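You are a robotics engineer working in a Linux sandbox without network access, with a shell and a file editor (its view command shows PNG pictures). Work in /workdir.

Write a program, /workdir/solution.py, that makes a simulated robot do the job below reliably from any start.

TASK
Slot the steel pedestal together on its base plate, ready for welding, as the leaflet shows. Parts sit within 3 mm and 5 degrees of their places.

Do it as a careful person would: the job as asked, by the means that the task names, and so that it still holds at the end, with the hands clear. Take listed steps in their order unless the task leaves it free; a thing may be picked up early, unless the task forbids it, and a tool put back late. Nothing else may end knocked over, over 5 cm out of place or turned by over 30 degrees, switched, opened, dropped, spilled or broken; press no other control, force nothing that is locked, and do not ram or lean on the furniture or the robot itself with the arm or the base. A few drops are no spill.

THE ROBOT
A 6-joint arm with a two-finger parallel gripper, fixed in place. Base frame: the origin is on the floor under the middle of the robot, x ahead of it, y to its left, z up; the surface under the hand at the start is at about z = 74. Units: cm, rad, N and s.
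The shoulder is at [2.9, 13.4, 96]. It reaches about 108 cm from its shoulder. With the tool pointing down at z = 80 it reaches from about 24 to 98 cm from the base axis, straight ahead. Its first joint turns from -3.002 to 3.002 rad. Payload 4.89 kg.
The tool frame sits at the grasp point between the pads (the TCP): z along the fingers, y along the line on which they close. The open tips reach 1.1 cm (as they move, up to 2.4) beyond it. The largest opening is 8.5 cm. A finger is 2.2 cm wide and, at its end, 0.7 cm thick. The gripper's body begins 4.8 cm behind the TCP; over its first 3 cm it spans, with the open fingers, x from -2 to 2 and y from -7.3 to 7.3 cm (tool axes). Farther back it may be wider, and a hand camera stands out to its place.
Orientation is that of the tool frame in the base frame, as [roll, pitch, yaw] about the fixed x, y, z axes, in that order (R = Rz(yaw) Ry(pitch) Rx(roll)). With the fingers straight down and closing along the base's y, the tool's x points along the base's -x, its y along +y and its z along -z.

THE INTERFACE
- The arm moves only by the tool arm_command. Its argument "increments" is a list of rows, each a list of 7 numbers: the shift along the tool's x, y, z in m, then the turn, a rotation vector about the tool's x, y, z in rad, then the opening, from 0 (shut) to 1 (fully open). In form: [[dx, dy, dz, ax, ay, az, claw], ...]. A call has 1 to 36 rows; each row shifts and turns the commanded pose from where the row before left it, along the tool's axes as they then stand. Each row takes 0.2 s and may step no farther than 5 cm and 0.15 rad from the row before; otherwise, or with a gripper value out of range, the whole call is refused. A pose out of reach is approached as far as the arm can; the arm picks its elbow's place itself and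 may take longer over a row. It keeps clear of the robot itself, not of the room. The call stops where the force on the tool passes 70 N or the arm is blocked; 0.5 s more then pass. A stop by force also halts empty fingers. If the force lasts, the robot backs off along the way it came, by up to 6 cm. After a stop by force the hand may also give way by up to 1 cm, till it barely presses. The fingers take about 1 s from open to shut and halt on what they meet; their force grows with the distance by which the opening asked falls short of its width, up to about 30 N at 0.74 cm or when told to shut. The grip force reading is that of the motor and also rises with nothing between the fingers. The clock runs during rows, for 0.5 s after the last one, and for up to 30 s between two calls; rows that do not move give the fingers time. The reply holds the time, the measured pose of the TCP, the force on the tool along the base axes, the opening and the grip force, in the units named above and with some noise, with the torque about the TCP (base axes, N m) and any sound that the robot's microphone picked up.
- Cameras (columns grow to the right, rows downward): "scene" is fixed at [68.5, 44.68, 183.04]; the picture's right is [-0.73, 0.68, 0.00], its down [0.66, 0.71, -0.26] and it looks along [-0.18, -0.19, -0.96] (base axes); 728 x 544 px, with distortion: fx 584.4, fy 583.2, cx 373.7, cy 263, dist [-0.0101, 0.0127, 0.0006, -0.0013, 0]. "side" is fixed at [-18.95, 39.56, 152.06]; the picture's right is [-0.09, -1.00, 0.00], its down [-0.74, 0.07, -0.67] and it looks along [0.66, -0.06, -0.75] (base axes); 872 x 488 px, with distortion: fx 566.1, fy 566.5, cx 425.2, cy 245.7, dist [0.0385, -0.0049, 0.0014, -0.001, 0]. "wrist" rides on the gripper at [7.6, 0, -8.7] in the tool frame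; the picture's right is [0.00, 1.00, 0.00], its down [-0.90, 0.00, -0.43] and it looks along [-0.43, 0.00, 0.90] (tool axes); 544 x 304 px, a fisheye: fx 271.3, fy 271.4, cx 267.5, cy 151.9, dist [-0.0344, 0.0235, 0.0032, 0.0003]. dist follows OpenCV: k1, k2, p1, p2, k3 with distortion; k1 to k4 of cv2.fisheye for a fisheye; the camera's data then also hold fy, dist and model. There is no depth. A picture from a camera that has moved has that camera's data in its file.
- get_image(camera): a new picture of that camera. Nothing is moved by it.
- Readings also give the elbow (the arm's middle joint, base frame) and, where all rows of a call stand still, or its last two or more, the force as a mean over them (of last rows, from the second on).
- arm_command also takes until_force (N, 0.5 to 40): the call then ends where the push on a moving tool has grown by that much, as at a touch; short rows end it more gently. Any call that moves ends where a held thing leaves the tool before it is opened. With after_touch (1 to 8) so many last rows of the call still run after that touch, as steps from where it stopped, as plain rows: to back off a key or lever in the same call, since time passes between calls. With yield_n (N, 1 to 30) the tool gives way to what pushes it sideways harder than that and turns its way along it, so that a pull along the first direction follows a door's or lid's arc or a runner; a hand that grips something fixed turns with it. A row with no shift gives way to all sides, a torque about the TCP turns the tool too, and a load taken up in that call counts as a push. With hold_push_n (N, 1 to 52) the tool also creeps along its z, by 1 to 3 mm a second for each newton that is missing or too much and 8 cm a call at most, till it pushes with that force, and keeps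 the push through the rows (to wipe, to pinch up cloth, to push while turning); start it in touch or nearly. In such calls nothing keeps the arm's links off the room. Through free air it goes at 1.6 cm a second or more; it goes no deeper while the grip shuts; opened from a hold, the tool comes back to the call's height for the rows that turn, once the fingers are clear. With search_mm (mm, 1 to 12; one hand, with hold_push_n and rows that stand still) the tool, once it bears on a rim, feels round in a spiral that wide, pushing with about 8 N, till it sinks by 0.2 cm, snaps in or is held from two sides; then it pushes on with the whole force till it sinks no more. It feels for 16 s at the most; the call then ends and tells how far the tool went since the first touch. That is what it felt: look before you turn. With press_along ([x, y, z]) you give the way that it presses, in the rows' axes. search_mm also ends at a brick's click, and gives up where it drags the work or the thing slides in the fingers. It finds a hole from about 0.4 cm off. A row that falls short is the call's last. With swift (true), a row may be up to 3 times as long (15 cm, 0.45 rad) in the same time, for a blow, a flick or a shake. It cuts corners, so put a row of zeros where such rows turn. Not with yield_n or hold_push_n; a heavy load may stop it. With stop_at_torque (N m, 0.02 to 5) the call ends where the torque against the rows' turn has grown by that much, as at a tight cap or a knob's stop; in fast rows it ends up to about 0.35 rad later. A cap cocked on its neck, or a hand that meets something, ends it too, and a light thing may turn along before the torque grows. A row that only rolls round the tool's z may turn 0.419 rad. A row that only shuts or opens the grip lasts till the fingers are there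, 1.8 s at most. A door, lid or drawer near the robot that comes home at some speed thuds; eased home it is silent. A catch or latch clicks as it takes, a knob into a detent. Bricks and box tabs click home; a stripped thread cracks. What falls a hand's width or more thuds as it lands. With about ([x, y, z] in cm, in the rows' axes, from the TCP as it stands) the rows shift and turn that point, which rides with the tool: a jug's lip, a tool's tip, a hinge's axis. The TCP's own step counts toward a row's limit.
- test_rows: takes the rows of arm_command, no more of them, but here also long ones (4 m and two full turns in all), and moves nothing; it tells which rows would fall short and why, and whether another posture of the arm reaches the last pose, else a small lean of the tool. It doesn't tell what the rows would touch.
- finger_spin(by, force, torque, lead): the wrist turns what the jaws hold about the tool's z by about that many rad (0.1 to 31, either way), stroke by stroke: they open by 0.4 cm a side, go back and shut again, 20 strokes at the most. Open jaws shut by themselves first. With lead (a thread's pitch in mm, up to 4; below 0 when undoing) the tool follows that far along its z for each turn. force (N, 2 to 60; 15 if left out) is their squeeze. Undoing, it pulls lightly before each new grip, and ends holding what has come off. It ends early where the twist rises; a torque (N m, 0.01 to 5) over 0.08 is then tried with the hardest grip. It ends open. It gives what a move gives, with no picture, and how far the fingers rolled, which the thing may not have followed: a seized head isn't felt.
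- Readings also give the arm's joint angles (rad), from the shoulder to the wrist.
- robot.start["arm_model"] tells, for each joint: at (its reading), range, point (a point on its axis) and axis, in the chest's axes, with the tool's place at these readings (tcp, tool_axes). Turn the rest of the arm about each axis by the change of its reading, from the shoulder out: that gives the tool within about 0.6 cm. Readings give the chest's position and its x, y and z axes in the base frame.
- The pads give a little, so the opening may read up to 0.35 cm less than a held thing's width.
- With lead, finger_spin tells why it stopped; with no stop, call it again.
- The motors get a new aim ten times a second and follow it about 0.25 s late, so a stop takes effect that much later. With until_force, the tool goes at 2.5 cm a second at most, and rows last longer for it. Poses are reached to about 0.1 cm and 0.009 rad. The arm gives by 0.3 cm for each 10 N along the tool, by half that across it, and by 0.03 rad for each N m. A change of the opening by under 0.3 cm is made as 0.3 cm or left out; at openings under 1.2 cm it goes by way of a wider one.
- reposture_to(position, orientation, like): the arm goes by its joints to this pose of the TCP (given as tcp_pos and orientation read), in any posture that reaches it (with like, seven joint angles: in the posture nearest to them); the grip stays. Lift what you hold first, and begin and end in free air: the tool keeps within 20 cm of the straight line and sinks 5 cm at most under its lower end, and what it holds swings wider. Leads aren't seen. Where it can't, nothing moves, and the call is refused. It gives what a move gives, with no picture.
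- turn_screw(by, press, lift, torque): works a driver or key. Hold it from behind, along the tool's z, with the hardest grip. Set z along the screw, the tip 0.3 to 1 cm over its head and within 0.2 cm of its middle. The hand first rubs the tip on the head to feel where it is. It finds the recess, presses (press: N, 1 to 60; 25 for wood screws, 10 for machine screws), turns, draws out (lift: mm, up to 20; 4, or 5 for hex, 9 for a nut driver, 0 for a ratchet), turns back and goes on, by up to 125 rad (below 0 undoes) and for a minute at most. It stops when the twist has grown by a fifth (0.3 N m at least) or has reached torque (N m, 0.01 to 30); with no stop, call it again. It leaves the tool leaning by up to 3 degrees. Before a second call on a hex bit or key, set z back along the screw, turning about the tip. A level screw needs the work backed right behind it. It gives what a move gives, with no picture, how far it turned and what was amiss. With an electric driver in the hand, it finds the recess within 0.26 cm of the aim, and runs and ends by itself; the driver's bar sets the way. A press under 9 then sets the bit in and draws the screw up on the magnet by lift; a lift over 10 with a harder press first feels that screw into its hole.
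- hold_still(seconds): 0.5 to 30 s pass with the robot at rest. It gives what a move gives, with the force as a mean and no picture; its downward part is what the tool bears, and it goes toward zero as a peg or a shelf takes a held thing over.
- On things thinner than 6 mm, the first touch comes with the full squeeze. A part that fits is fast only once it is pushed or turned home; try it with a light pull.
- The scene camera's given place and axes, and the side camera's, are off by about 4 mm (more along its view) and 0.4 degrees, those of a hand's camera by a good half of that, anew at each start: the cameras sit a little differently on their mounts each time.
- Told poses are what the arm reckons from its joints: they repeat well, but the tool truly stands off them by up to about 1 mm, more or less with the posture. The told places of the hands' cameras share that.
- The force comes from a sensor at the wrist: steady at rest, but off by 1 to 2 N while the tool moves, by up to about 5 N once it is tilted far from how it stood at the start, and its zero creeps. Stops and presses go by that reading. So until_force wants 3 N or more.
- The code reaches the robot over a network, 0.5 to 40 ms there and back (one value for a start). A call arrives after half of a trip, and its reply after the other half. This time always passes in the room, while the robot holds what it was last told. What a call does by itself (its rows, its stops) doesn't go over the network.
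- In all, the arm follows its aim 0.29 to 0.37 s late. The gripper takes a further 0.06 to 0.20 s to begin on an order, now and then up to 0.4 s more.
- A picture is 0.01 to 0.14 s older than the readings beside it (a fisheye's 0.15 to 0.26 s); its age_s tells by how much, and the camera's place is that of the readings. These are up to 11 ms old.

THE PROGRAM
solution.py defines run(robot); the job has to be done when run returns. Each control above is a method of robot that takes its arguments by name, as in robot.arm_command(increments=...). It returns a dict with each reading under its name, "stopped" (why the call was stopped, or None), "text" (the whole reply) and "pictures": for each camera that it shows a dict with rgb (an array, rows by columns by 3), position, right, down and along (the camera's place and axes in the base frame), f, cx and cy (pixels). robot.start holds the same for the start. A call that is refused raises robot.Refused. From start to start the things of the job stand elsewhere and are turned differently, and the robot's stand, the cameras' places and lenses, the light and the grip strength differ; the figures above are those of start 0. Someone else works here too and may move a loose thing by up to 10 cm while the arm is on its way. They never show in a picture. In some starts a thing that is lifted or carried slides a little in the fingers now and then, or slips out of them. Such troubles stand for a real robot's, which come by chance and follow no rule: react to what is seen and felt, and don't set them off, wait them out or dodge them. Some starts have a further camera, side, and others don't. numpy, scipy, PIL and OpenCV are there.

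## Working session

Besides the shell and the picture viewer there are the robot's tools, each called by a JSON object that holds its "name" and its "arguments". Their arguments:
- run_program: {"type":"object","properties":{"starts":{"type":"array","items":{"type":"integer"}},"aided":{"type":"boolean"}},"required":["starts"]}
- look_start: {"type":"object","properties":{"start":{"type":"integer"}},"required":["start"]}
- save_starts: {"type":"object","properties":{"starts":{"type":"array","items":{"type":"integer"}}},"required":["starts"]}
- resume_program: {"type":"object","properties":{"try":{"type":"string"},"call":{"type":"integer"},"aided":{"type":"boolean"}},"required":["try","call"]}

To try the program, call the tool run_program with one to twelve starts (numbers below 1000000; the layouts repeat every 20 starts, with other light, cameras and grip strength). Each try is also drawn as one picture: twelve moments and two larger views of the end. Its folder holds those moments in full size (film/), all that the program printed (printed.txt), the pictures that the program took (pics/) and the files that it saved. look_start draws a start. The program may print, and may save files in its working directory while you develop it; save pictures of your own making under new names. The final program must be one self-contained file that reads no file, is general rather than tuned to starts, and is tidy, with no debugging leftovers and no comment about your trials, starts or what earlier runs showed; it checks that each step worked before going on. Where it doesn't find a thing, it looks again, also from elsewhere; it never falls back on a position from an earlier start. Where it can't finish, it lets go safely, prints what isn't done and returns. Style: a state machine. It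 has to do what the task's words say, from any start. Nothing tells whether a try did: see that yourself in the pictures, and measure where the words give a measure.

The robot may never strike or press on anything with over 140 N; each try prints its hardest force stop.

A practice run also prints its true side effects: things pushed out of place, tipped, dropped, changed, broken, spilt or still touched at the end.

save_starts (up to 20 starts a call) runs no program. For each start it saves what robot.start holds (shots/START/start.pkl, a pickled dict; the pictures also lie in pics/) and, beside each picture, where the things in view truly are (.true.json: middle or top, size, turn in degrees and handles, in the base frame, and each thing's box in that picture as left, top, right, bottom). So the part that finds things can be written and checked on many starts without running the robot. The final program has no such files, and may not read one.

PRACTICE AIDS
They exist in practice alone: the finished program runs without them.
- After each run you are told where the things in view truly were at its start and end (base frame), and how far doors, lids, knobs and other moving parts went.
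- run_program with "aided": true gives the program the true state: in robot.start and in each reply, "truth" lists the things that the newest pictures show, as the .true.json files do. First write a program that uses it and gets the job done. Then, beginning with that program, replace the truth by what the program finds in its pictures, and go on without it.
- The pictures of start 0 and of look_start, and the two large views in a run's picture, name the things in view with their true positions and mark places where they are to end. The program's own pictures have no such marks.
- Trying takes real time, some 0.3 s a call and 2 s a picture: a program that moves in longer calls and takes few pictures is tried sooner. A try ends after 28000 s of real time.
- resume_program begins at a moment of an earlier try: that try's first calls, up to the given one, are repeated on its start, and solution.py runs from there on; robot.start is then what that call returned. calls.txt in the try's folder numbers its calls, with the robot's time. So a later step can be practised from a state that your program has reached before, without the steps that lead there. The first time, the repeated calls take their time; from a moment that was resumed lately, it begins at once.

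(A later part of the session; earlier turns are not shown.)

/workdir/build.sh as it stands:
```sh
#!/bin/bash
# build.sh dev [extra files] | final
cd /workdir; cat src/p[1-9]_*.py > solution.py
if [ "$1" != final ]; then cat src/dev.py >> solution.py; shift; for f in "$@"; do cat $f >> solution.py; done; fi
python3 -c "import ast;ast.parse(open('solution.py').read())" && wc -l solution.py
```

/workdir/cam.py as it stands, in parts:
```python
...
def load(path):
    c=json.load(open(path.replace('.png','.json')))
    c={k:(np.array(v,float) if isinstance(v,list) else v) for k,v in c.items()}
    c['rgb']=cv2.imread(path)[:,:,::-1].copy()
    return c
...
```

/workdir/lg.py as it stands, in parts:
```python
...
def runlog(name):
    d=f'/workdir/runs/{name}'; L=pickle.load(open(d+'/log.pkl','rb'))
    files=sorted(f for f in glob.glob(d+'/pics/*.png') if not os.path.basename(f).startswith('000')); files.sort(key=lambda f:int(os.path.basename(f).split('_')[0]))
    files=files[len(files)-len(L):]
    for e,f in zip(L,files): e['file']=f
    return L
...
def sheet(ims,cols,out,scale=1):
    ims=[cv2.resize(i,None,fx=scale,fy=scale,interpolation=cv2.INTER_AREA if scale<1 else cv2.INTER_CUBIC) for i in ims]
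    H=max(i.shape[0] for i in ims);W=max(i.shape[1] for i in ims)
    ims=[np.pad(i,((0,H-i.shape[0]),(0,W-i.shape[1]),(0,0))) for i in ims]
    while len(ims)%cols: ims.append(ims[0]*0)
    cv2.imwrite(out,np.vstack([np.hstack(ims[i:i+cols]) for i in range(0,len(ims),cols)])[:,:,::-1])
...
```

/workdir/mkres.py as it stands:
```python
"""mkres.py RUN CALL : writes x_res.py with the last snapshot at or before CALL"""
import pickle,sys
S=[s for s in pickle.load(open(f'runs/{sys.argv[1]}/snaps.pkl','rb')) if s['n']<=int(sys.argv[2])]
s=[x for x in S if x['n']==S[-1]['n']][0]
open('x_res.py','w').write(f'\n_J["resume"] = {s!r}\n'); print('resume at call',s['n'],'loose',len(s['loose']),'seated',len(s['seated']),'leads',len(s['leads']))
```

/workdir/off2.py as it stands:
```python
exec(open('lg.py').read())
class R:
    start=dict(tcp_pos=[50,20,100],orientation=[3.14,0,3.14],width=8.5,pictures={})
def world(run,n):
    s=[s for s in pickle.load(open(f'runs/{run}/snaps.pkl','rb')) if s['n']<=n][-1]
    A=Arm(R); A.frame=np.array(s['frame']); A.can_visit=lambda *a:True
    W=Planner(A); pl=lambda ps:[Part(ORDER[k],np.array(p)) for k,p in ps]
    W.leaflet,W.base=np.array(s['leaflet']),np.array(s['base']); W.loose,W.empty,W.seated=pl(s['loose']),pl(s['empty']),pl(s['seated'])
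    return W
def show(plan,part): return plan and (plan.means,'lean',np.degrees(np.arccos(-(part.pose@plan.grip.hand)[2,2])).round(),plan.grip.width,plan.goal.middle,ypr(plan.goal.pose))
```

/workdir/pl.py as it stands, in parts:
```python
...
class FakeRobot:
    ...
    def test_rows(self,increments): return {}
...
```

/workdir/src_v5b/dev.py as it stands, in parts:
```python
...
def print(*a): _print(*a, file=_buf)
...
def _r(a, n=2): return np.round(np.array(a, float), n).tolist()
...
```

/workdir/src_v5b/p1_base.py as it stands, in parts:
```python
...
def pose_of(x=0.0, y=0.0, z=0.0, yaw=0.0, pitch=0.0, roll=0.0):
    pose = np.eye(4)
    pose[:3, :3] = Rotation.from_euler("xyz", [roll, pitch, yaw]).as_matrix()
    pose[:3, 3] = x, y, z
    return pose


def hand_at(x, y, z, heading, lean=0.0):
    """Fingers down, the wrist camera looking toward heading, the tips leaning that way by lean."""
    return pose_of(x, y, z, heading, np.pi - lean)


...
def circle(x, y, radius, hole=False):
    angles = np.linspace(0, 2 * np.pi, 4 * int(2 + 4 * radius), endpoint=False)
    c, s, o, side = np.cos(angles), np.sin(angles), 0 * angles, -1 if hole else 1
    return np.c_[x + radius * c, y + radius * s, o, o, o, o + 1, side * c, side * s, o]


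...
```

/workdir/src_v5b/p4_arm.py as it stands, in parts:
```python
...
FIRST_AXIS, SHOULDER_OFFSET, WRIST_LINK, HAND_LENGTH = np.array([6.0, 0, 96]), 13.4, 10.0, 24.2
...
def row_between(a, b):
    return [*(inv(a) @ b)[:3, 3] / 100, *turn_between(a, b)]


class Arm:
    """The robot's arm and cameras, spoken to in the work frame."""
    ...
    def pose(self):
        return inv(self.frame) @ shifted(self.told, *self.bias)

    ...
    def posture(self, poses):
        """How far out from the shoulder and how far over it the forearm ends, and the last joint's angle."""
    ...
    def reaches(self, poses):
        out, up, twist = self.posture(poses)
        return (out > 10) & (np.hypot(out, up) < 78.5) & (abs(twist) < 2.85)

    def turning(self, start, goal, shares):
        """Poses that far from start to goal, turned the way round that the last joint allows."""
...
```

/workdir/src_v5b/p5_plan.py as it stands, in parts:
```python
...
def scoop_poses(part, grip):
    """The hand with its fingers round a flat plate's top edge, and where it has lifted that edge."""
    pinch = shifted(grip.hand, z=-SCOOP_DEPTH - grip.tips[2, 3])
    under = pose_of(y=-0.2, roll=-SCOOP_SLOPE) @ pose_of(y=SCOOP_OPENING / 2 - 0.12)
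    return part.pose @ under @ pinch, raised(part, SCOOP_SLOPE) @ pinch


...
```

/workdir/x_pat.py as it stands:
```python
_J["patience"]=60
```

```bash
cd /workdir; sed -n 38,56p src/dev.py | cut -c1-300; sed -n 162,165p runs/038_start116/calls.txt | cut -c1-400; ls runs/038_start116; python3 - <<'E'
exec(open('off2.py').read())
W=world('038_start116',161); A=W.arm
part=W.loose[0]; print(part.kind.name,part.middle)
plan=W.plan(part); under,lifted=scoop_poses(part,plan.grip)
print(A.frame)
for h in [under@pose_of(z=-4.5),under@pose_of(z=-4),under,lifted]:
    P=A.frame@h; print(P[:3,3],P[:3,2],A.posture(h), 'wrist',P[:3,3]-24.2*P[:3,2])
L=runlog('038_start116'); print([ (e['n'],e['tcp']) for e in L if 158<e['n']<168])
E
```

```text
        if k in ("start", "Refused") or not callable(v): return v
        def f(**kw):
            pass
            o = _J["inject"](s, v, kw) if k == "arm_command" and "inject" in _J else v(**kw)
            s.n += 1; J = _J.get("job")
            if k == "test_rows":
                if o.get("would fall short"): print("     test_rows:", str(o["would fall short"])[:200])
            elif k == "get_image" and J:
                A = J.arm; p = J.part or (J.plan and J.plan.goal if _J["state"] == "inspect" else None); _J["truth"] = o.get("truth")
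                s.log.append(dict(n=s.n, cam=kw["camera"], frame=A.frame.copy(), mount=A.mount.copy(), tcp=A.pose, held=None if J.held is None else J.held.copy(), state=_J.get("state"),
                                  kind=p and p.kind.name, part=p and p.pose.copy(), truth=o.get("truth"), width=A.width, leaflet=J.world.leaflet))
                msg = _true(Part(p.kind, A.pose @ J.held) if J.held is not None else p) if p else ""
                print(f"   [{s.n}] pic {kw['camera']} tcp {_r(A.pose[:3, 3])} {msg}")
            elif J and (o.get("stopped") or "until_force" in kw or norm(o["contact_force"][:2]) > 5 or _J["state"] in ("scoop", "release", "shove")):
                P = inv(J.arm.frame) @ pose_of(*(o["tcp_pos"] + J.arm.bias), *o["orientation"][::-1])
                print(f"   [{s.n}] t={o['clock']} {kw.get('until_force', '')} at {_r(P[:3, 3])} F {o['contact_force']} M {o['moment']} w {o['width']} | {str(o['stopped']).split(';')[0].replace('stopped in row','r').replace('the force on the tool changed by as much as was asked','F')}")
            return o
        return f
class _Abort(Exception): pass
162 376.8 s arm_command
163 378.4 s arm_command
164 379.2 s arm_command
165 382.0 s arm_command
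calls.txt
film
film.png
full.txt
log.pkl
pics
printed.txt
snaps.pkl
solution.py
long web [ 29.578 -12.545   3.1  ]
[[ 0.708  0.706  0.    38.956]
 [-0.706  0.708  0.    50.342]
 [ 0.     0.     1.    74.032]
 [ 0.     0.     0.     1.   ]]
[46.373 15.906 81.287] [ 0.542  0.542 -0.643] (np.float64(14.751995206056527), array(-3.172), np.float64(0.5515759265685803)) wrist [33.267  2.795 96.842]
[46.644 16.177 80.965] [ 0.542  0.542 -0.643] (np.float64(15.148488232170358), array(-3.618), np.float64(0.5707054374270363)) wrist [33.538  3.066 96.521]
[48.811 18.344 78.394] [ 0.542  0.542 -0.643] (np.float64(18.3358094374306), array(-7.007), np.float64(0.703588583517382)) wrist [35.704  5.233 93.949]
[49.5   19.033 81.704] [ 0.542  0.542 -0.643] (np.float64(19.350940459190063), array(-3.902), np.float64(0.7393617664752364)) wrist [36.394  5.923 97.259]
[(159, array([[  0.785,  -0.619,   0.001,  31.251],
       [ -0.619,  -0.785,  -0.002, -14.076],
       [  0.002,   0.002,  -1.   ,  16.858],
       [  0.   ,   0.   ,   0.   ,   1.   ]])), (166, array([[ -0.786,  -0.618,  -0.002,  27.742],
       [ -0.618,   0.786,   0.006, -20.64 ],
       [ -0.002,   0.006,  -1.   ,  14.638],
       [  0.   ,   0.   ,   0.   ,   1.   ]]))]
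```

```bash
cd /workdir; python3 mkres.py 038_start116 161; cat > x_dbg.py <<'E'

_mv = Arm.move
def _move(s, *goals, **kw):
    try: _mv(s, *goals, **kw)
    except Trouble:
        print("DBG goal", goals[-1].round(2).tolist(), "\n pose", s.pose.round(2).tolist(), "\n", s.reading["text"][:900])
        for g in goals: print(_r(g[:3, 3]), _r(g[:3, 2]), _r(np.array(s.posture(g))))
        raise _Abort
Arm.move = _move
E
./build.sh dev x_pat.py x_res.py x_dbg.py
```

```text
resume at call 159 loose 15 seated 1 leads 60
1776 solution.py
```

{"name": "resume_program", "arguments": {"try": "038_start116", "call": 161, "aided": true}}

```text
start 116: the program ran to its end; ended at 377 s after 3 calls; force stops 0; side effects: none; picture: runs/039_start116/film.png
truly, at the start (base frame, cm): long web middle [24.0, 75.0, 77.7], turned -45.0 degrees; long web middle [20.5, 71.4, 77.7], turned -45.0 degrees; cross rib middle [61.2, 37.8, 76.9], turned -45.0 degrees; cross rib middle [57.6, 34.3, 76.9], turned -45.0 degrees; cross rib middle [54.1, 30.8, 76.9], turned -45.0 degrees; end plate middle [12.0, 70.0, 77.4], turned -45.0 degrees; end plate middle [19.1, 62.9, 77.4], turned -45.0 degrees; slotted top plate middle [52.0, 21.6, 76.6], turned -45.0 degrees; wide bush middle [48.7, 14.3, 75.2], turned -60.0 degrees; wide bush middle [79.8, 42.1, 75.2], turned 115.0 degrees; lifting lug middle [8.1, 64.7, 76.8], turned -45.0 degrees; lifting lug middle [13.8, 59.0, 76.8], turned -45.0 degrees; corner boss middle [73.2, 16.4, 75.2], turned 136.0 degrees; corner boss middle [74.2, 34.2, 75.2], turned -65.0 degrees; corner boss middle [55.7, 48.6, 75.2], turned 152.0 degrees; corner boss middle [70.6, 19.9, 75.2], turned 24.0 degrees
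truly, at the end (base frame, cm): long web middle [50.9, 20.4, 77.1], turned -45.0 degrees; long web middle [40.3, 51.7, 77.3], turned -45.0 degrees; cross rib middle [61.2, 37.8, 76.9], turned -45.0 degrees; cross rib middle [57.6, 34.3, 76.9], turned -45.0 degrees; cross rib middle [54.1, 30.8, 76.9], turned -45.0 degrees; end plate middle [12.0, 70.0, 77.4], turned -45.0 degrees; end plate middle [19.1, 62.9, 77.4], turned -45.0 degrees; slotted top plate middle [52.0, 21.6, 76.6], turned -45.0 degrees; wide bush middle [48.7, 14.3, 75.2], turned -60.0 degrees; wide bush middle [79.8, 42.1, 75.2], turned 115.0 degrees; lifting lug middle [8.1, 64.7, 76.8], turned -45.0 degrees; lifting lug middle [13.8, 59.0, 76.8], turned -45.0 degrees; corner boss middle [73.2, 16.4, 75.2], turned 136.0 degrees; corner boss middle [74.2, 34.2, 75.2], turned -65.0 degrees; corner boss middle [55.7, 48.6, 75.2], turned 152.0 degrees; corner boss middle [70.6, 19.9, 75.2], turned 24.0 degrees
END real 5 s; calls 162 pics 0 left ['long web', 'cross rib', 'cross rib', 'cross rib', 'end plate', 'end plate', 'top plate', 'wi
```

```bash
cd /workdir; cut -c1-600 runs/039_start116/full.txt | head -70
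```

```text
     plan ('long web [29.58, -12.54, 3.1] ypr [-0.1, 0.0, 90.0]', ('scoop', 'pick', '[29.6, -14.4, 3.1] lean 90 twist 90', 'w', 0.4, 'tips', [0.0, 0.0, -3.2], 'to', 'long web [0.0, -2.0, 3.3] ypr [0.0, 0.0, 0.0]', '[-0.0, -2.0, 5.2] lean 0 twist 89'))
== approach long web call 161 t=371.7 w=8.51
DBG goal [[-1.0, 0.0, 0.0, 29.57], [0.0, 0.64, 0.77, -19.14], [0.0, 0.77, -0.64, 7.25], [0.0, 0.0, 0.0, 1.0]] 
 pose [[-1.0, 0.0, 0.0, 29.58], [0.0, 0.64, 0.77, -19.16], [0.0, 0.77, -0.64, 14.89], [0.0, 0.0, 0.0, 1.0]] 
 clock: 377.1
tcp_pos: [46.3, 15.81, 88.92]
orientation: [2.265, -0.002, 2.354]
contact_force: [-0.3, 1.1, -2.1]
moment: [0.05, -0.12, -0.09]
width: 1.84
grip_force: 0.1
joint angles: [-0.415, 0.103, 0.0, 2.775, 3.286, 0.773, 0.546]
elbow: [10.3, -1.1, 138.29]
out of reach, approached as far as the arm can: row 22 (row 22: the arm would meet the robot's body; short by 2.3 cm and 0.0 rad)
joints allow a turn about the tool's z of: [2.443, -3.491]
chest position: [0.0, -0.0, 96.01]
chest axes: [[1.0, 0.0, 0.0], [0.0, 1.0, 0.0], [0.0, 0.0, 1.0]]
[31.18, -14.33, 16.76] [-0.01, 0.04, -1.0] [35.73, 18.72, -1.48]
[31.1, -14.57, 16.69] [-0.01, 0.08, -1.0] [34.59, 18.32, -1.38]
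[31.02, -14.81, 16.61] [-0.02, 0.12, -0.99] [33.45, 17.88, -1.29]
[30.94, -15.05, 16.54] [-0.02, 0.16, -0.99] [32.32, 17.4, -1.19]
[30.86, -15.29, 16.46] [-0.03, 0.2, -0.98] [31.19, 16.9, -1.09]
[30.78, -15.53, 16.39] [-0.03, 0.24, -0.97] [30.08, 16.36, -0.99]
[30.7, -15.77, 16.31] [-0.03, 0.28, -0.96] [28.97, 15.79, -0.89]
[30.62, -16.02, 16.24] [-0.04, 0.32, -0.95] [27.88, 15.18, -0.78]
[30.54, -16.26, 16.16] [-0.04, 0.36, -0.93] [26.79, 14.54, -0.68]
[30.46, -16.5, 16.08] [-0.04, 0.4, -0.91] [25.72, 13.88, -0.58]
[30.38, -16.74, 16.01] [-0.04, 0.44, -0.9] [24.65, 13.18, -0.48]
[30.3, -16.98, 15.93] [-0.04, 0.48, -0.88] [23.6, 12.46, -0.38]
[30.22, -17.22, 15.86] [-0.03, 0.51, -0.86] [22.57, 11.71, -0.28]
[30.14, -17.46, 15.78] [-0.03, 0.55, -0.84] [21.54, 10.93, -0.17]
[30.05, -17.7, 15.71] [-0.03, 0.58, -0.81] [20.53, 10.12, -0.07]
[29.97, -17.94, 15.63] [-0.03, 0.62, -0.79] [19.53, 9.29, 0.03]
[29.89, -18.18, 15.56] [-0.02, 0.65, -0.76] [18.55, 8.44, 0.13]
[29.81, -18.42, 15.48] [-0.02, 0.68, -0.73] [17.58, 7.57, 0.24]
[29.73, -18.66, 15.41] [-0.01, 0.71, -0.7] [16.62, 6.67, 0.34]
[29.65, -18.9, 15.33] [-0.01, 0.74, -0.67] [15.68, 5.76, 0.45]
[29.57, -19.14, 15.25] [0.0, 0.77, -0.64] [14.75, 4.83, 0.55]
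[29.57, -19.14, 12.59] [0.0, 0.77, -0.64] [14.75, 2.16, 0.55]
[29.57, -19.14, 9.92] [0.0, 0.77, -0.64] [14.75, -0.51, 0.55]
[29.57, -19.14, 7.25] [0.0, 0.77, -0.64] [14.75, -3.17, 0.55]
END real 5 s; calls 162 pics 0 left ['long web', 'cross rib', 'cross rib', 'cross rib', 'end plate', 'end plate', 'top plate', 'wide bush', 'wide bush', 'lifting lug', 'lifting lug', 'corner boss', 'corner boss', 'corner boss', 'corner boss']
```

```bash
cd /workdir; cat > x_map.py <<'E'

def run(robot):
    import pickle
    A = Arm(robot); rng = np.random.default_rng(0); out = []
    while len(out) < 1400:
        r, b = rng.uniform(22, 62), rng.uniform(-0.15, 1.6)
        h = pose_of(r * np.cos(b), r * np.sin(b), rng.uniform(3, 20)) @ hand_at(0, 0, 0, rng.uniform(-np.pi, np.pi), rng.uniform(0, 1.0)) @ pose_of(yaw=rng.uniform(-np.pi, np.pi))
        o, u, t = A.posture(h)
        if not A.reaches(h) or o > 32: continue
        poses = [A.aim] + list(A.turning(A.aim, h, np.arange(1, 6) / 5))
        rows = [[*map(float, row_between(a, b)), 0.0] for a, b in zip(poses, poses[1:])]
        try: res = robot.test_rows(increments=rows).get("would fall short")
        except robot.Refused as e: res = "refused"
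        out.append((A.frame @ h, float(o), float(u), float(t), res and str(res)))
    pickle.dump(out, open("map.pkl", "wb")); _print(sum(bool(o[4]) for o in out))
E
./build.sh dev x_map.py
```

```text
1779 solution.py
```

{"name": "run_program", "arguments": {"starts": [116], "aided": true}}

```text
start 116: the program ran to its end; ended at 9 s after 1400 calls; force stops 0; side effects: none; picture: runs/040_start116/film.png
truly, at the start (base frame, cm): long web middle [24.0, 75.0, 77.7], turned -45.0 degrees; long web middle [20.5, 71.4, 77.7], turned -45.0 degrees; cross rib middle [61.2, 37.8, 76.9], turned -45.0 degrees; cross rib middle [57.6, 34.3, 76.9], turned -45.0 degrees; cross rib middle [54.1, 30.8, 76.9], turned -45.0 degrees; end plate middle [12.0, 70.0, 77.4], turned -45.0 degrees; end plate middle [19.1, 62.9, 77.4], turned -45.0 degrees; slotted top plate middle [52.0, 21.6, 76.6], turned -45.0 degrees; wide bush middle [48.7, 14.3, 75.2], turned -60.0 degrees; wide bush middle [79.8, 42.1, 75.2], turned 115.0 degrees; lifting lug middle [8.1, 64.7, 76.8], turned -45.0 degrees; lifting lug middle [13.8, 59.0, 76.8], turned -45.0 degrees; corner boss middle [73.2, 16.4, 75.2], turned 136.0 degrees; corner boss middle [74.2, 34.2, 75.2], turned -65.0 degrees; corner boss middle [55.7, 48.6, 75.2], turned 152.0 degrees; corner boss middle [70.6, 19.9, 75.2], turned 24.0 degrees
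truly, at the end (base frame, cm): long web middle [24.0, 75.0, 77.7], turned -45.0 degrees; long web middle [20.5, 71.4, 77.7], turned -45.0 degrees; cross rib middle [61.2, 37.8, 76.9], turned -45.0 degrees; cross rib middle [57.6, 34.3, 76.9], turned -45.0 degrees; cross rib middle [54.1, 30.8, 76.9], turned -45.0 degrees; end plate middle [12.0, 70.0, 77.4], turned -45.0 degrees; end plate middle [19.1, 62.9, 77.4], turned -45.0 degrees; slotted top plate middle [52.0, 21.6, 76.6], turned -45.0 degrees; wide bush middle [48.7, 14.3, 75.2], turned -60.0 degrees; wide bush middle [79.8, 42.1, 75.2], turned 115.0 degrees; lifting lug middle [8.1, 64.7, 76.8], turned -45.0 degrees; lifting lug middle [13.8, 59.0, 76.8], turned -45.0 degrees; corner boss middle [73.2, 16.4, 75.2], turned 136.0 degrees; corner boss middle [74.2, 34.2, 75.2], turned -65.0 degrees; corner boss middle [55.7, 48.6, 75.2], turned 152.0 degrees; corner boss middle [70.6, 19.9, 75.2], turned 24.0 degrees
216
```

```bash
cd /workdir; cat > q29.py <<'E'
exec(open('off2.py').read())
import collections,re
M=pickle.load(open('runs/040_start116/map.pkl','rb'))
print(collections.Counter(re.sub(r'[\d.]+','',(m[4] or '').split('(')[-1])[:70] for m in M))
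import matplotlib; matplotlib.use('Agg'); import matplotlib.pyplot as plt
f,ax=plt.subplots(1,3,figsize=(17,5.5))
H=np.array([m[0] for m in M]); o,u,t=np.array([m[1:4] for m in M]).T; bad=np.array([bool(m[4]) for m in M]); c=np.where(bad,'r','g')
wr=H[:,:3,3]-24.2*H[:,:3,2]-FIRST_AXIS
ax[0].scatter(o,u,c=c,s=9); ax[0].set_xlabel('out'); ax[0].set_ylabel('up')
ax[1].scatter(np.hypot(o,u),norm(H[:,:2,3]-[6,0],axis=1),c=c,s=9); ax[1].set_xlabel('dist'); ax[1].set_ylabel('tcp radius')
ax[2].scatter(np.hypot(o,u),norm(wr[:,:2],axis=1),c=c,s=9); ax[2].set_xlabel('dist'); ax[2].set_ylabel('wrist radius')
plt.tight_layout(); plt.savefig('v/a.png',dpi=85)
E
python3 q29.py
```

```text
Counter({'': 1184, "row : the arm would meet the robot's body; short by  cm and  rad; no c": 151, "row : the arm would meet the robot's body; short by  cm and  rad; anot": 65})Traceback (most recent call last):
  File "/workdir/q29.py", line 5, in <module>
    import matplotlib; matplotlib.use('Agg'); import matplotlib.pyplot as plt
    ^^^^^^^^^^^^^^^^^
ModuleNotFoundError: No module named 'matplotlib'
```

```bash
cd /workdir; cat > q29.py <<'E'
exec(open('off2.py').read())
import re
M=pickle.load(open('runs/040_start116/map.pkl','rb'))
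H=np.array([m[0] for m in M]); o,u,t=np.array([m[1:4] for m in M]).T; bad=np.array([bool(m[4]) for m in M])
wr=H[:,:3,3]-24.2*H[:,:3,2]-FIRST_AXIS
def plot(x,y,name):
    im=np.full((450,500,3),255,'u1'); X=(x-x.min())/np.ptp(x)*440+45; Y=420-(y-y.min())/np.ptp(y)*400
    for a,b,c in zip(X,Y,bad): cv2.circle(im,(int(a),int(b)),2,(255,0,0) if c else (0,160,0),-1)
    for v in range(int(x.min())//5*5+5,int(x.max()),5): cv2.putText(im,str(v),(int((v-x.min())/np.ptp(x)*440+38),445),0,.45,(0,0,0))
    for v in range(int(y.min())//5*5+5,int(y.max()),5): cv2.putText(im,str(v),(2,int(425-(v-y.min())/np.ptp(y)*400)),0,.45,(0,0,0))
    cv2.putText(im,name,(50,14),0,.5,(0,0,255)); return im
sheet([plot(o,u,'out, up'),plot(np.hypot(o,u),norm(H[:,:2,3]-[6,0],axis=1),'dist, tcp radius'),plot(norm(wr[:,:2],axis=1),wr[:,2],'wrist radius, wrist z')],3,'v/a.png')
E
python3 q29.py
```

```text
(no output)
```

View /workdir/v/a.png

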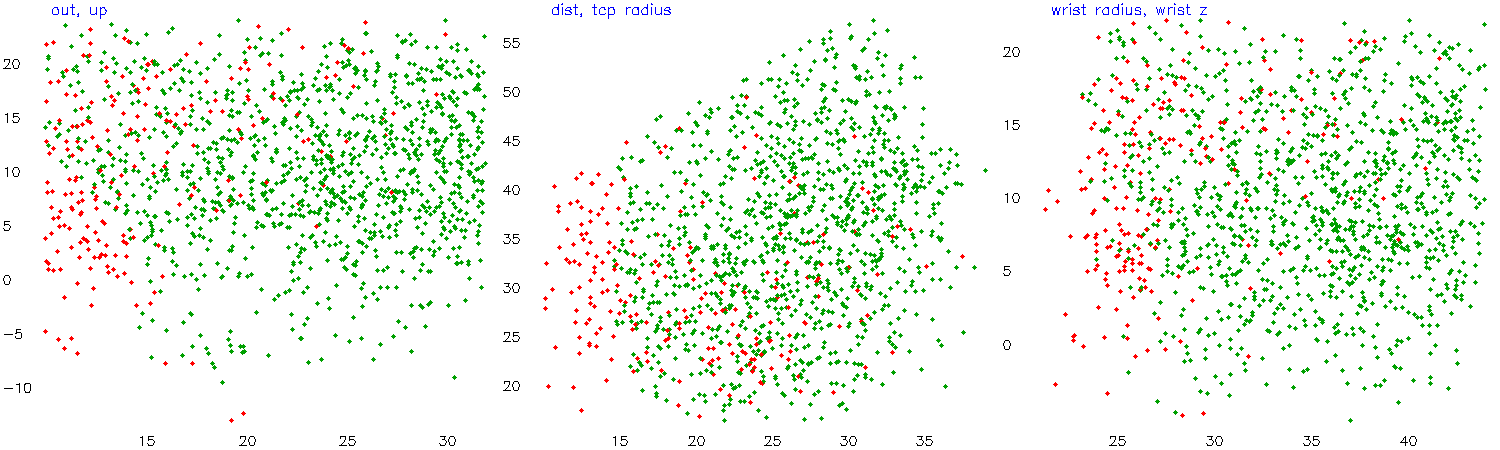

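```bash
cd /workdir; cat >> q29.py <<'E'
last=np.array([bool(m[4]) and '5' in m[4].split('(')[0] for m in M]); print(bad.sum(),last.sum())
d=np.hypot(o,u); keep=(d>16)&(last|~bad); bad=last[keep]; H,o,u,t,wr=H[keep],o[keep],u[keep],t[keep],wr[keep]; print(bad.sum())
cam=H[:,:3,3]+H[:,:3,:3]@np.array([8.2,0,-10])-FIRST_AXIS
rad=wr*[1,1,0]/norm(wr[:,:2],axis=1)[:,None]; tan=np.cross([0,0,1],rad)
lo,ls=np.degrees(np.arcsin((H[:,:3,2]*rad).sum(1))),np.degrees(np.arcsin((H[:,:3,2]*tan).sum(1)))
sheet([plot(norm(cam[:,:2],axis=1),cam[:,2],'cam radius, cam z'),plot(lo/2,ls/2,'lean out/2, lean side/2'),plot(t*10,ls/2,'twist*10, lean side/2')],3,'v/a.png')
E
python3 q29.py
```

```text
216 215
132
```

View /workdir/v/a.png

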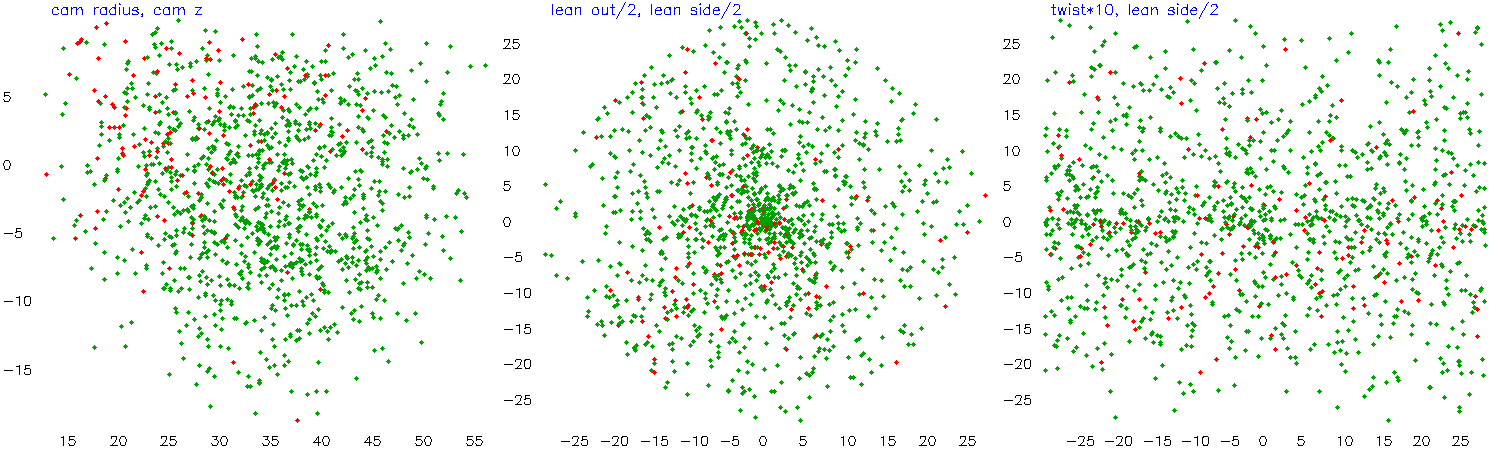

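```bash
cd /workdir; cat >> q29.py <<'E'
W=wr+FIRST_AXIS
bear=np.arctan2(wr[:,1],wr[:,0])-np.arcsin(13.4/norm(wr[:,:2],axis=1)); outw=np.c_[np.cos(bear),np.sin(bear),0*bear]
link=np.cross(np.cross([0,0,1],outw),H[:,:3,2]); E=W+10*link/norm(link,axis=1)[:,None]
sheet([plot(H[:,0,3],H[:,1,3],'tcp x y'),plot(W[:,0],W[:,1],'wrist x y'),plot(E[:,0],E[:,1],'end x y')],3,'v/a.png')
E
python3 q29.py
```

```text
216 215
132
```

View /workdir/v/a.png

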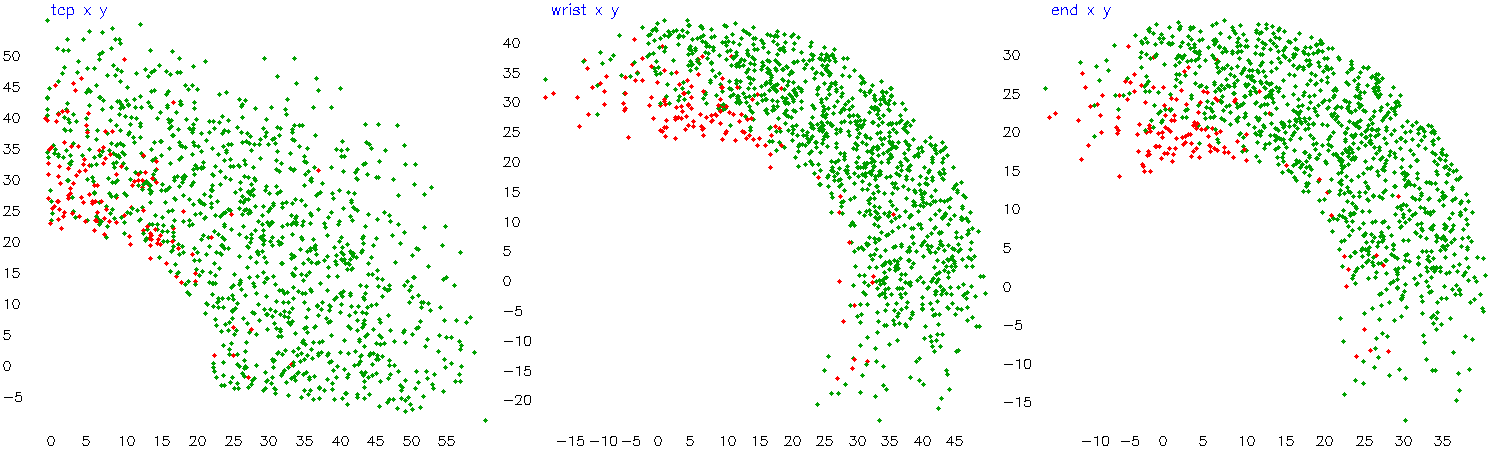

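```bash
cd /workdir && ls && cat build.sh && wc -l src/*.py && cat src/p4_arm.py
```

```text
build.sh
cam.py
cw.py
e1.py
ed.py
edge.py
ev_find.py
evf.txt
exp7.py
fit1.py
fit2.py
fit3.py
fit4.py
fit5.py
he7.npy
ins.py
lg.py
mkres.py
mont.py
off.py
off2.py
pics
pl.py
q1.py
q10.py
q11.py
q12.py
q13.py
q14.py
q15.py
q16.py
q17.py
q18.py
q19.py
q2.py
q20.py
q21.py
q22.py
q23.py
q24.py
q25.py
q26.py
q27.py
q28.py
q29.py
q3.py
q8.py
q9.py
r1.py
r2.py
r3.py
r4.py
r5.py
r6.py
r7.py
runs
shots
sm.py
sm2.py
solution.py
src
src_v1
src_v1b
src_v2a
src_v2b
src_v3a
src_v3b
src_v4a
src_v4b
src_v4c
src_v5a
src_v5b
start0
sum.py
t1.py
t2.py
t3.py
t4.py
t5.py
t6.py
t7.py
t8.py
truth.py
v
x_cfg.py
x_dbg.py
x_drop.py
x_frame.py
x_map.py
x_mid.py
x_pat.py
x_pocket.py
x_res.py
x_scoop.py
x_stop.py
xbase.py
#!/bin/bash
# build.sh dev [extra files] | final
cd /workdir; cat src/p[1-9]_*.py > solution.py
if [ "$1" != final ]; then cat src/dev.py >> solution.py; shift; for f in "$@"; do cat $f >> solution.py; done; fi
python3 -c "import ast;ast.parse(open('solution.py').read())" && wc -l solution.py
   98 src/dev.py
  286 src/p1_base.py
   93 src/p2_find.py
  257 src/p3_parts.py
  162 src/p4_arm.py
  363 src/p5_plan.py
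  505 src/p6_job.py
 1764 total


# ---------------------------------------------------------------- the arm

WRIST_CAMERA, WRIST_VIEW = np.array([7.6, 0, -8.7]), np.array([-0.43, 0, 0.9])
FIRST_AXIS, SHOULDER_OFFSET, WRIST_LINK, HAND_LENGTH = np.array([6.0, 0, 96]), 13.4, 10.0, 24.2


class Trouble(Exception):
    """A step did not go as planned."""


def row_between(a, b):
    return [*(inv(a) @ b)[:3, 3] / 100, *turn_between(a, b)]


class Arm:
    """The robot's arm and cameras, spoken to in the work frame."""

    def __init__(self, robot):
        self.robot = robot
        self.reading = robot.start
        self.frame = pose_of(z=BENCH_HEIGHT)
        self.mount = np.eye(4)
        self.bias = np.zeros(3)
        self.eyes = []
        self.aim = self.pose
        self.opening = min(self.width, FULL_OPENING)
        self.fixed_cameras = [name for name in robot.start["pictures"] if name != "wrist"]

    @property
    def told(self):
        return pose_of(*self.reading["tcp_pos"], *self.reading["orientation"][::-1])

    @property
    def pose(self):
        return inv(self.frame) @ shifted(self.told, *self.bias)

    @property
    def width(self):
        return self.reading["width"]

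    @property
    def force(self):
        return self.reading["contact_force"] @ self.frame[:3, :3]

    def rebase(self, change):
        self.frame = self.frame @ change
        self.aim = inv(change) @ self.aim

    # ---- what it can reach

    def posture(self, poses):
        """How far out from the shoulder and how far over it the forearm ends, and the last joint's angle."""
        poses = self.frame @ poses
        x, y, z = (poses[..., :3, i] for i in range(3))
        wrist = poses[..., :3, 3] - HAND_LENGTH * z - FIRST_AXIS
        bearing = (np.arctan2(wrist[..., 1], wrist[..., 0])
                   - np.arcsin(np.minimum(1, SHOULDER_OFFSET / norm(wrist[..., :2], axis=-1))))
        outward = np.stack([np.cos(bearing), np.sin(bearing), 0 * bearing], -1)
        link = np.cross(np.cross([0, 0, 1], outward), z)
        end = wrist + WRIST_LINK * link / (norm(link, axis=-1, keepdims=True) + 1e-9)
        return (end * outward).sum(-1), end[..., 2], np.arctan2(-(link * y).sum(-1), (link * x).sum(-1))

    def twist(self, poses):
        return self.posture(poses)[2]

    def reaches(self, poses):
        out, up, twist = self.posture(poses)
        return (out > 10) & (np.hypot(out, up) < 78.5) & (abs(twist) < 2.85)

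    def turning(self, start, goal, shares):
        """Poses that far from start to goal, turned the way round that the last joint allows."""
        roll = self.twist(goal) - self.twist(start)
        swing = turn_between(start, goal @ pose_of(yaw=-roll))
        poses = start + np.multiply.outer(shares, goal - start)
        turns = Rotation.from_rotvec(np.outer(shares, swing)) * Rotation.from_rotvec(np.outer(shares, [0, 0, roll]))
        poses[:, :3, :3] = start[:3, :3] @ turns.as_matrix()
        return poses

    def can_visit(self, *goals):
        """Asks the robot whether it could go through these poses."""
        poses = [self.aim]
        for goal in goals:
            poses += list(self.turning(poses[-1], goal, np.arange(1, 6) / 5))
        rows = [[*map(float, row_between(a, b)), 0.0] for a, b in zip(poses, poses[1:])]
        try:
            return not self.robot.test_rows(increments=rows).get("would fall short")
        except self.robot.Refused:
            return False

    # ---- seeing

    def picture(self, data):
        picture = Picture(data)
        return picture.posed(inv(self.frame) @ picture.pose)

    def look(self, camera="wrist"):
        data = self.robot.get_image(camera=camera)["pictures"][camera]
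        picture = self.picture(data)
        if camera != "wrist":
            return picture
        self.eyes.append((self.told, np.array(data["position"])))
        return picture.posed(picture.pose @ self.mount)

    def find_bias(self):
        """How far the TCP's readings lie, sideways, from where the wrist camera's places put it."""
        terms = np.vstack([np.c_[told[:2, :3], np.eye(2)] for told, _ in self.eyes] + [[0, 0, 1, 0, 0]])
        gaps = np.concatenate([eye[:2] - told[:2, 3] for told, eye in self.eyes] + [WRIST_CAMERA[2:]])
        self.bias[:2] = np.linalg.lstsq(terms, gaps, rcond=None)[0][3:]

    # ---- moving

    def send(self, goals, step, still=0, **options):
        """Runs rows through these poses; gives why they were stopped, or None."""
        rows, claw = [], float(np.clip(self.opening / FULL_OPENING, 0, 1))
        for goal in goals:
            for pose in poses_between(self.aim, goal, step):
                rows.append([*map(float, row_between(self.aim, pose)), claw])
                self.aim = pose
        rows += [[0.0] * 6 + [claw]] * still
        for first in range(0, len(rows), 36):
            try:
                self.reading = self.robot.arm_command(increments=rows[first:first + 36], **options)
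            except self.robot.Refused as refusal:
                self.aim = self.pose
                raise Trouble(refusal)
            if self.reading["stopped"]:
                self.aim = self.pose
                return self.reading["stopped"]
        return None

    def move(self, *goals, step=4.0, still=0):
        """Goes through free air by way of these poses."""
        stopped = self.send(goals, step, still)
        pose = self.pose
        gap, turn = self.aim[:3, 3] - pose[:3, 3], turn_between(pose, self.aim)
        if stopped or norm(gap) > 2.0 or norm(turn) > 0.2:
            self.aim = pose
            raise Trouble(stopped or "the arm fell short of its aim")
        self.aim = shifted(pose, *np.clip(gap, -0.07, 0.07))
        self.aim[:3, :3] = pose[:3, :3] @ Rotation.from_rotvec(np.clip(turn, -0.005, 0.005)).as_matrix()

    def feel(self, goal, force, step=0.25):
        """Goes slowly toward a pose; tells whether a touch stopped it."""
        stopped = self.send([goal], step, until_force=force)
        if stopped and "left the tool" in stopped:
            raise Trouble(stopped)
        return bool(stopped)

    def settle(self, goal, height=0.15):
        """Corrects what the last move left between the hand and this pose."""
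        for _ in range(3):
            turned = norm(turn_between(self.pose, goal)) > 0.006
            if not turned and (abs(self.pose - goal)[:3, 3] < (0.045, 0.045, height)).all():
                break
            self.aim = self.pose if turned else shifted(self.aim, *(self.pose - self.aim)[:3, 3])
            self.move(goal, still=1)

    def grip(self, opening):
        self.opening = opening
        self.send([], 1.0, still=3)
```

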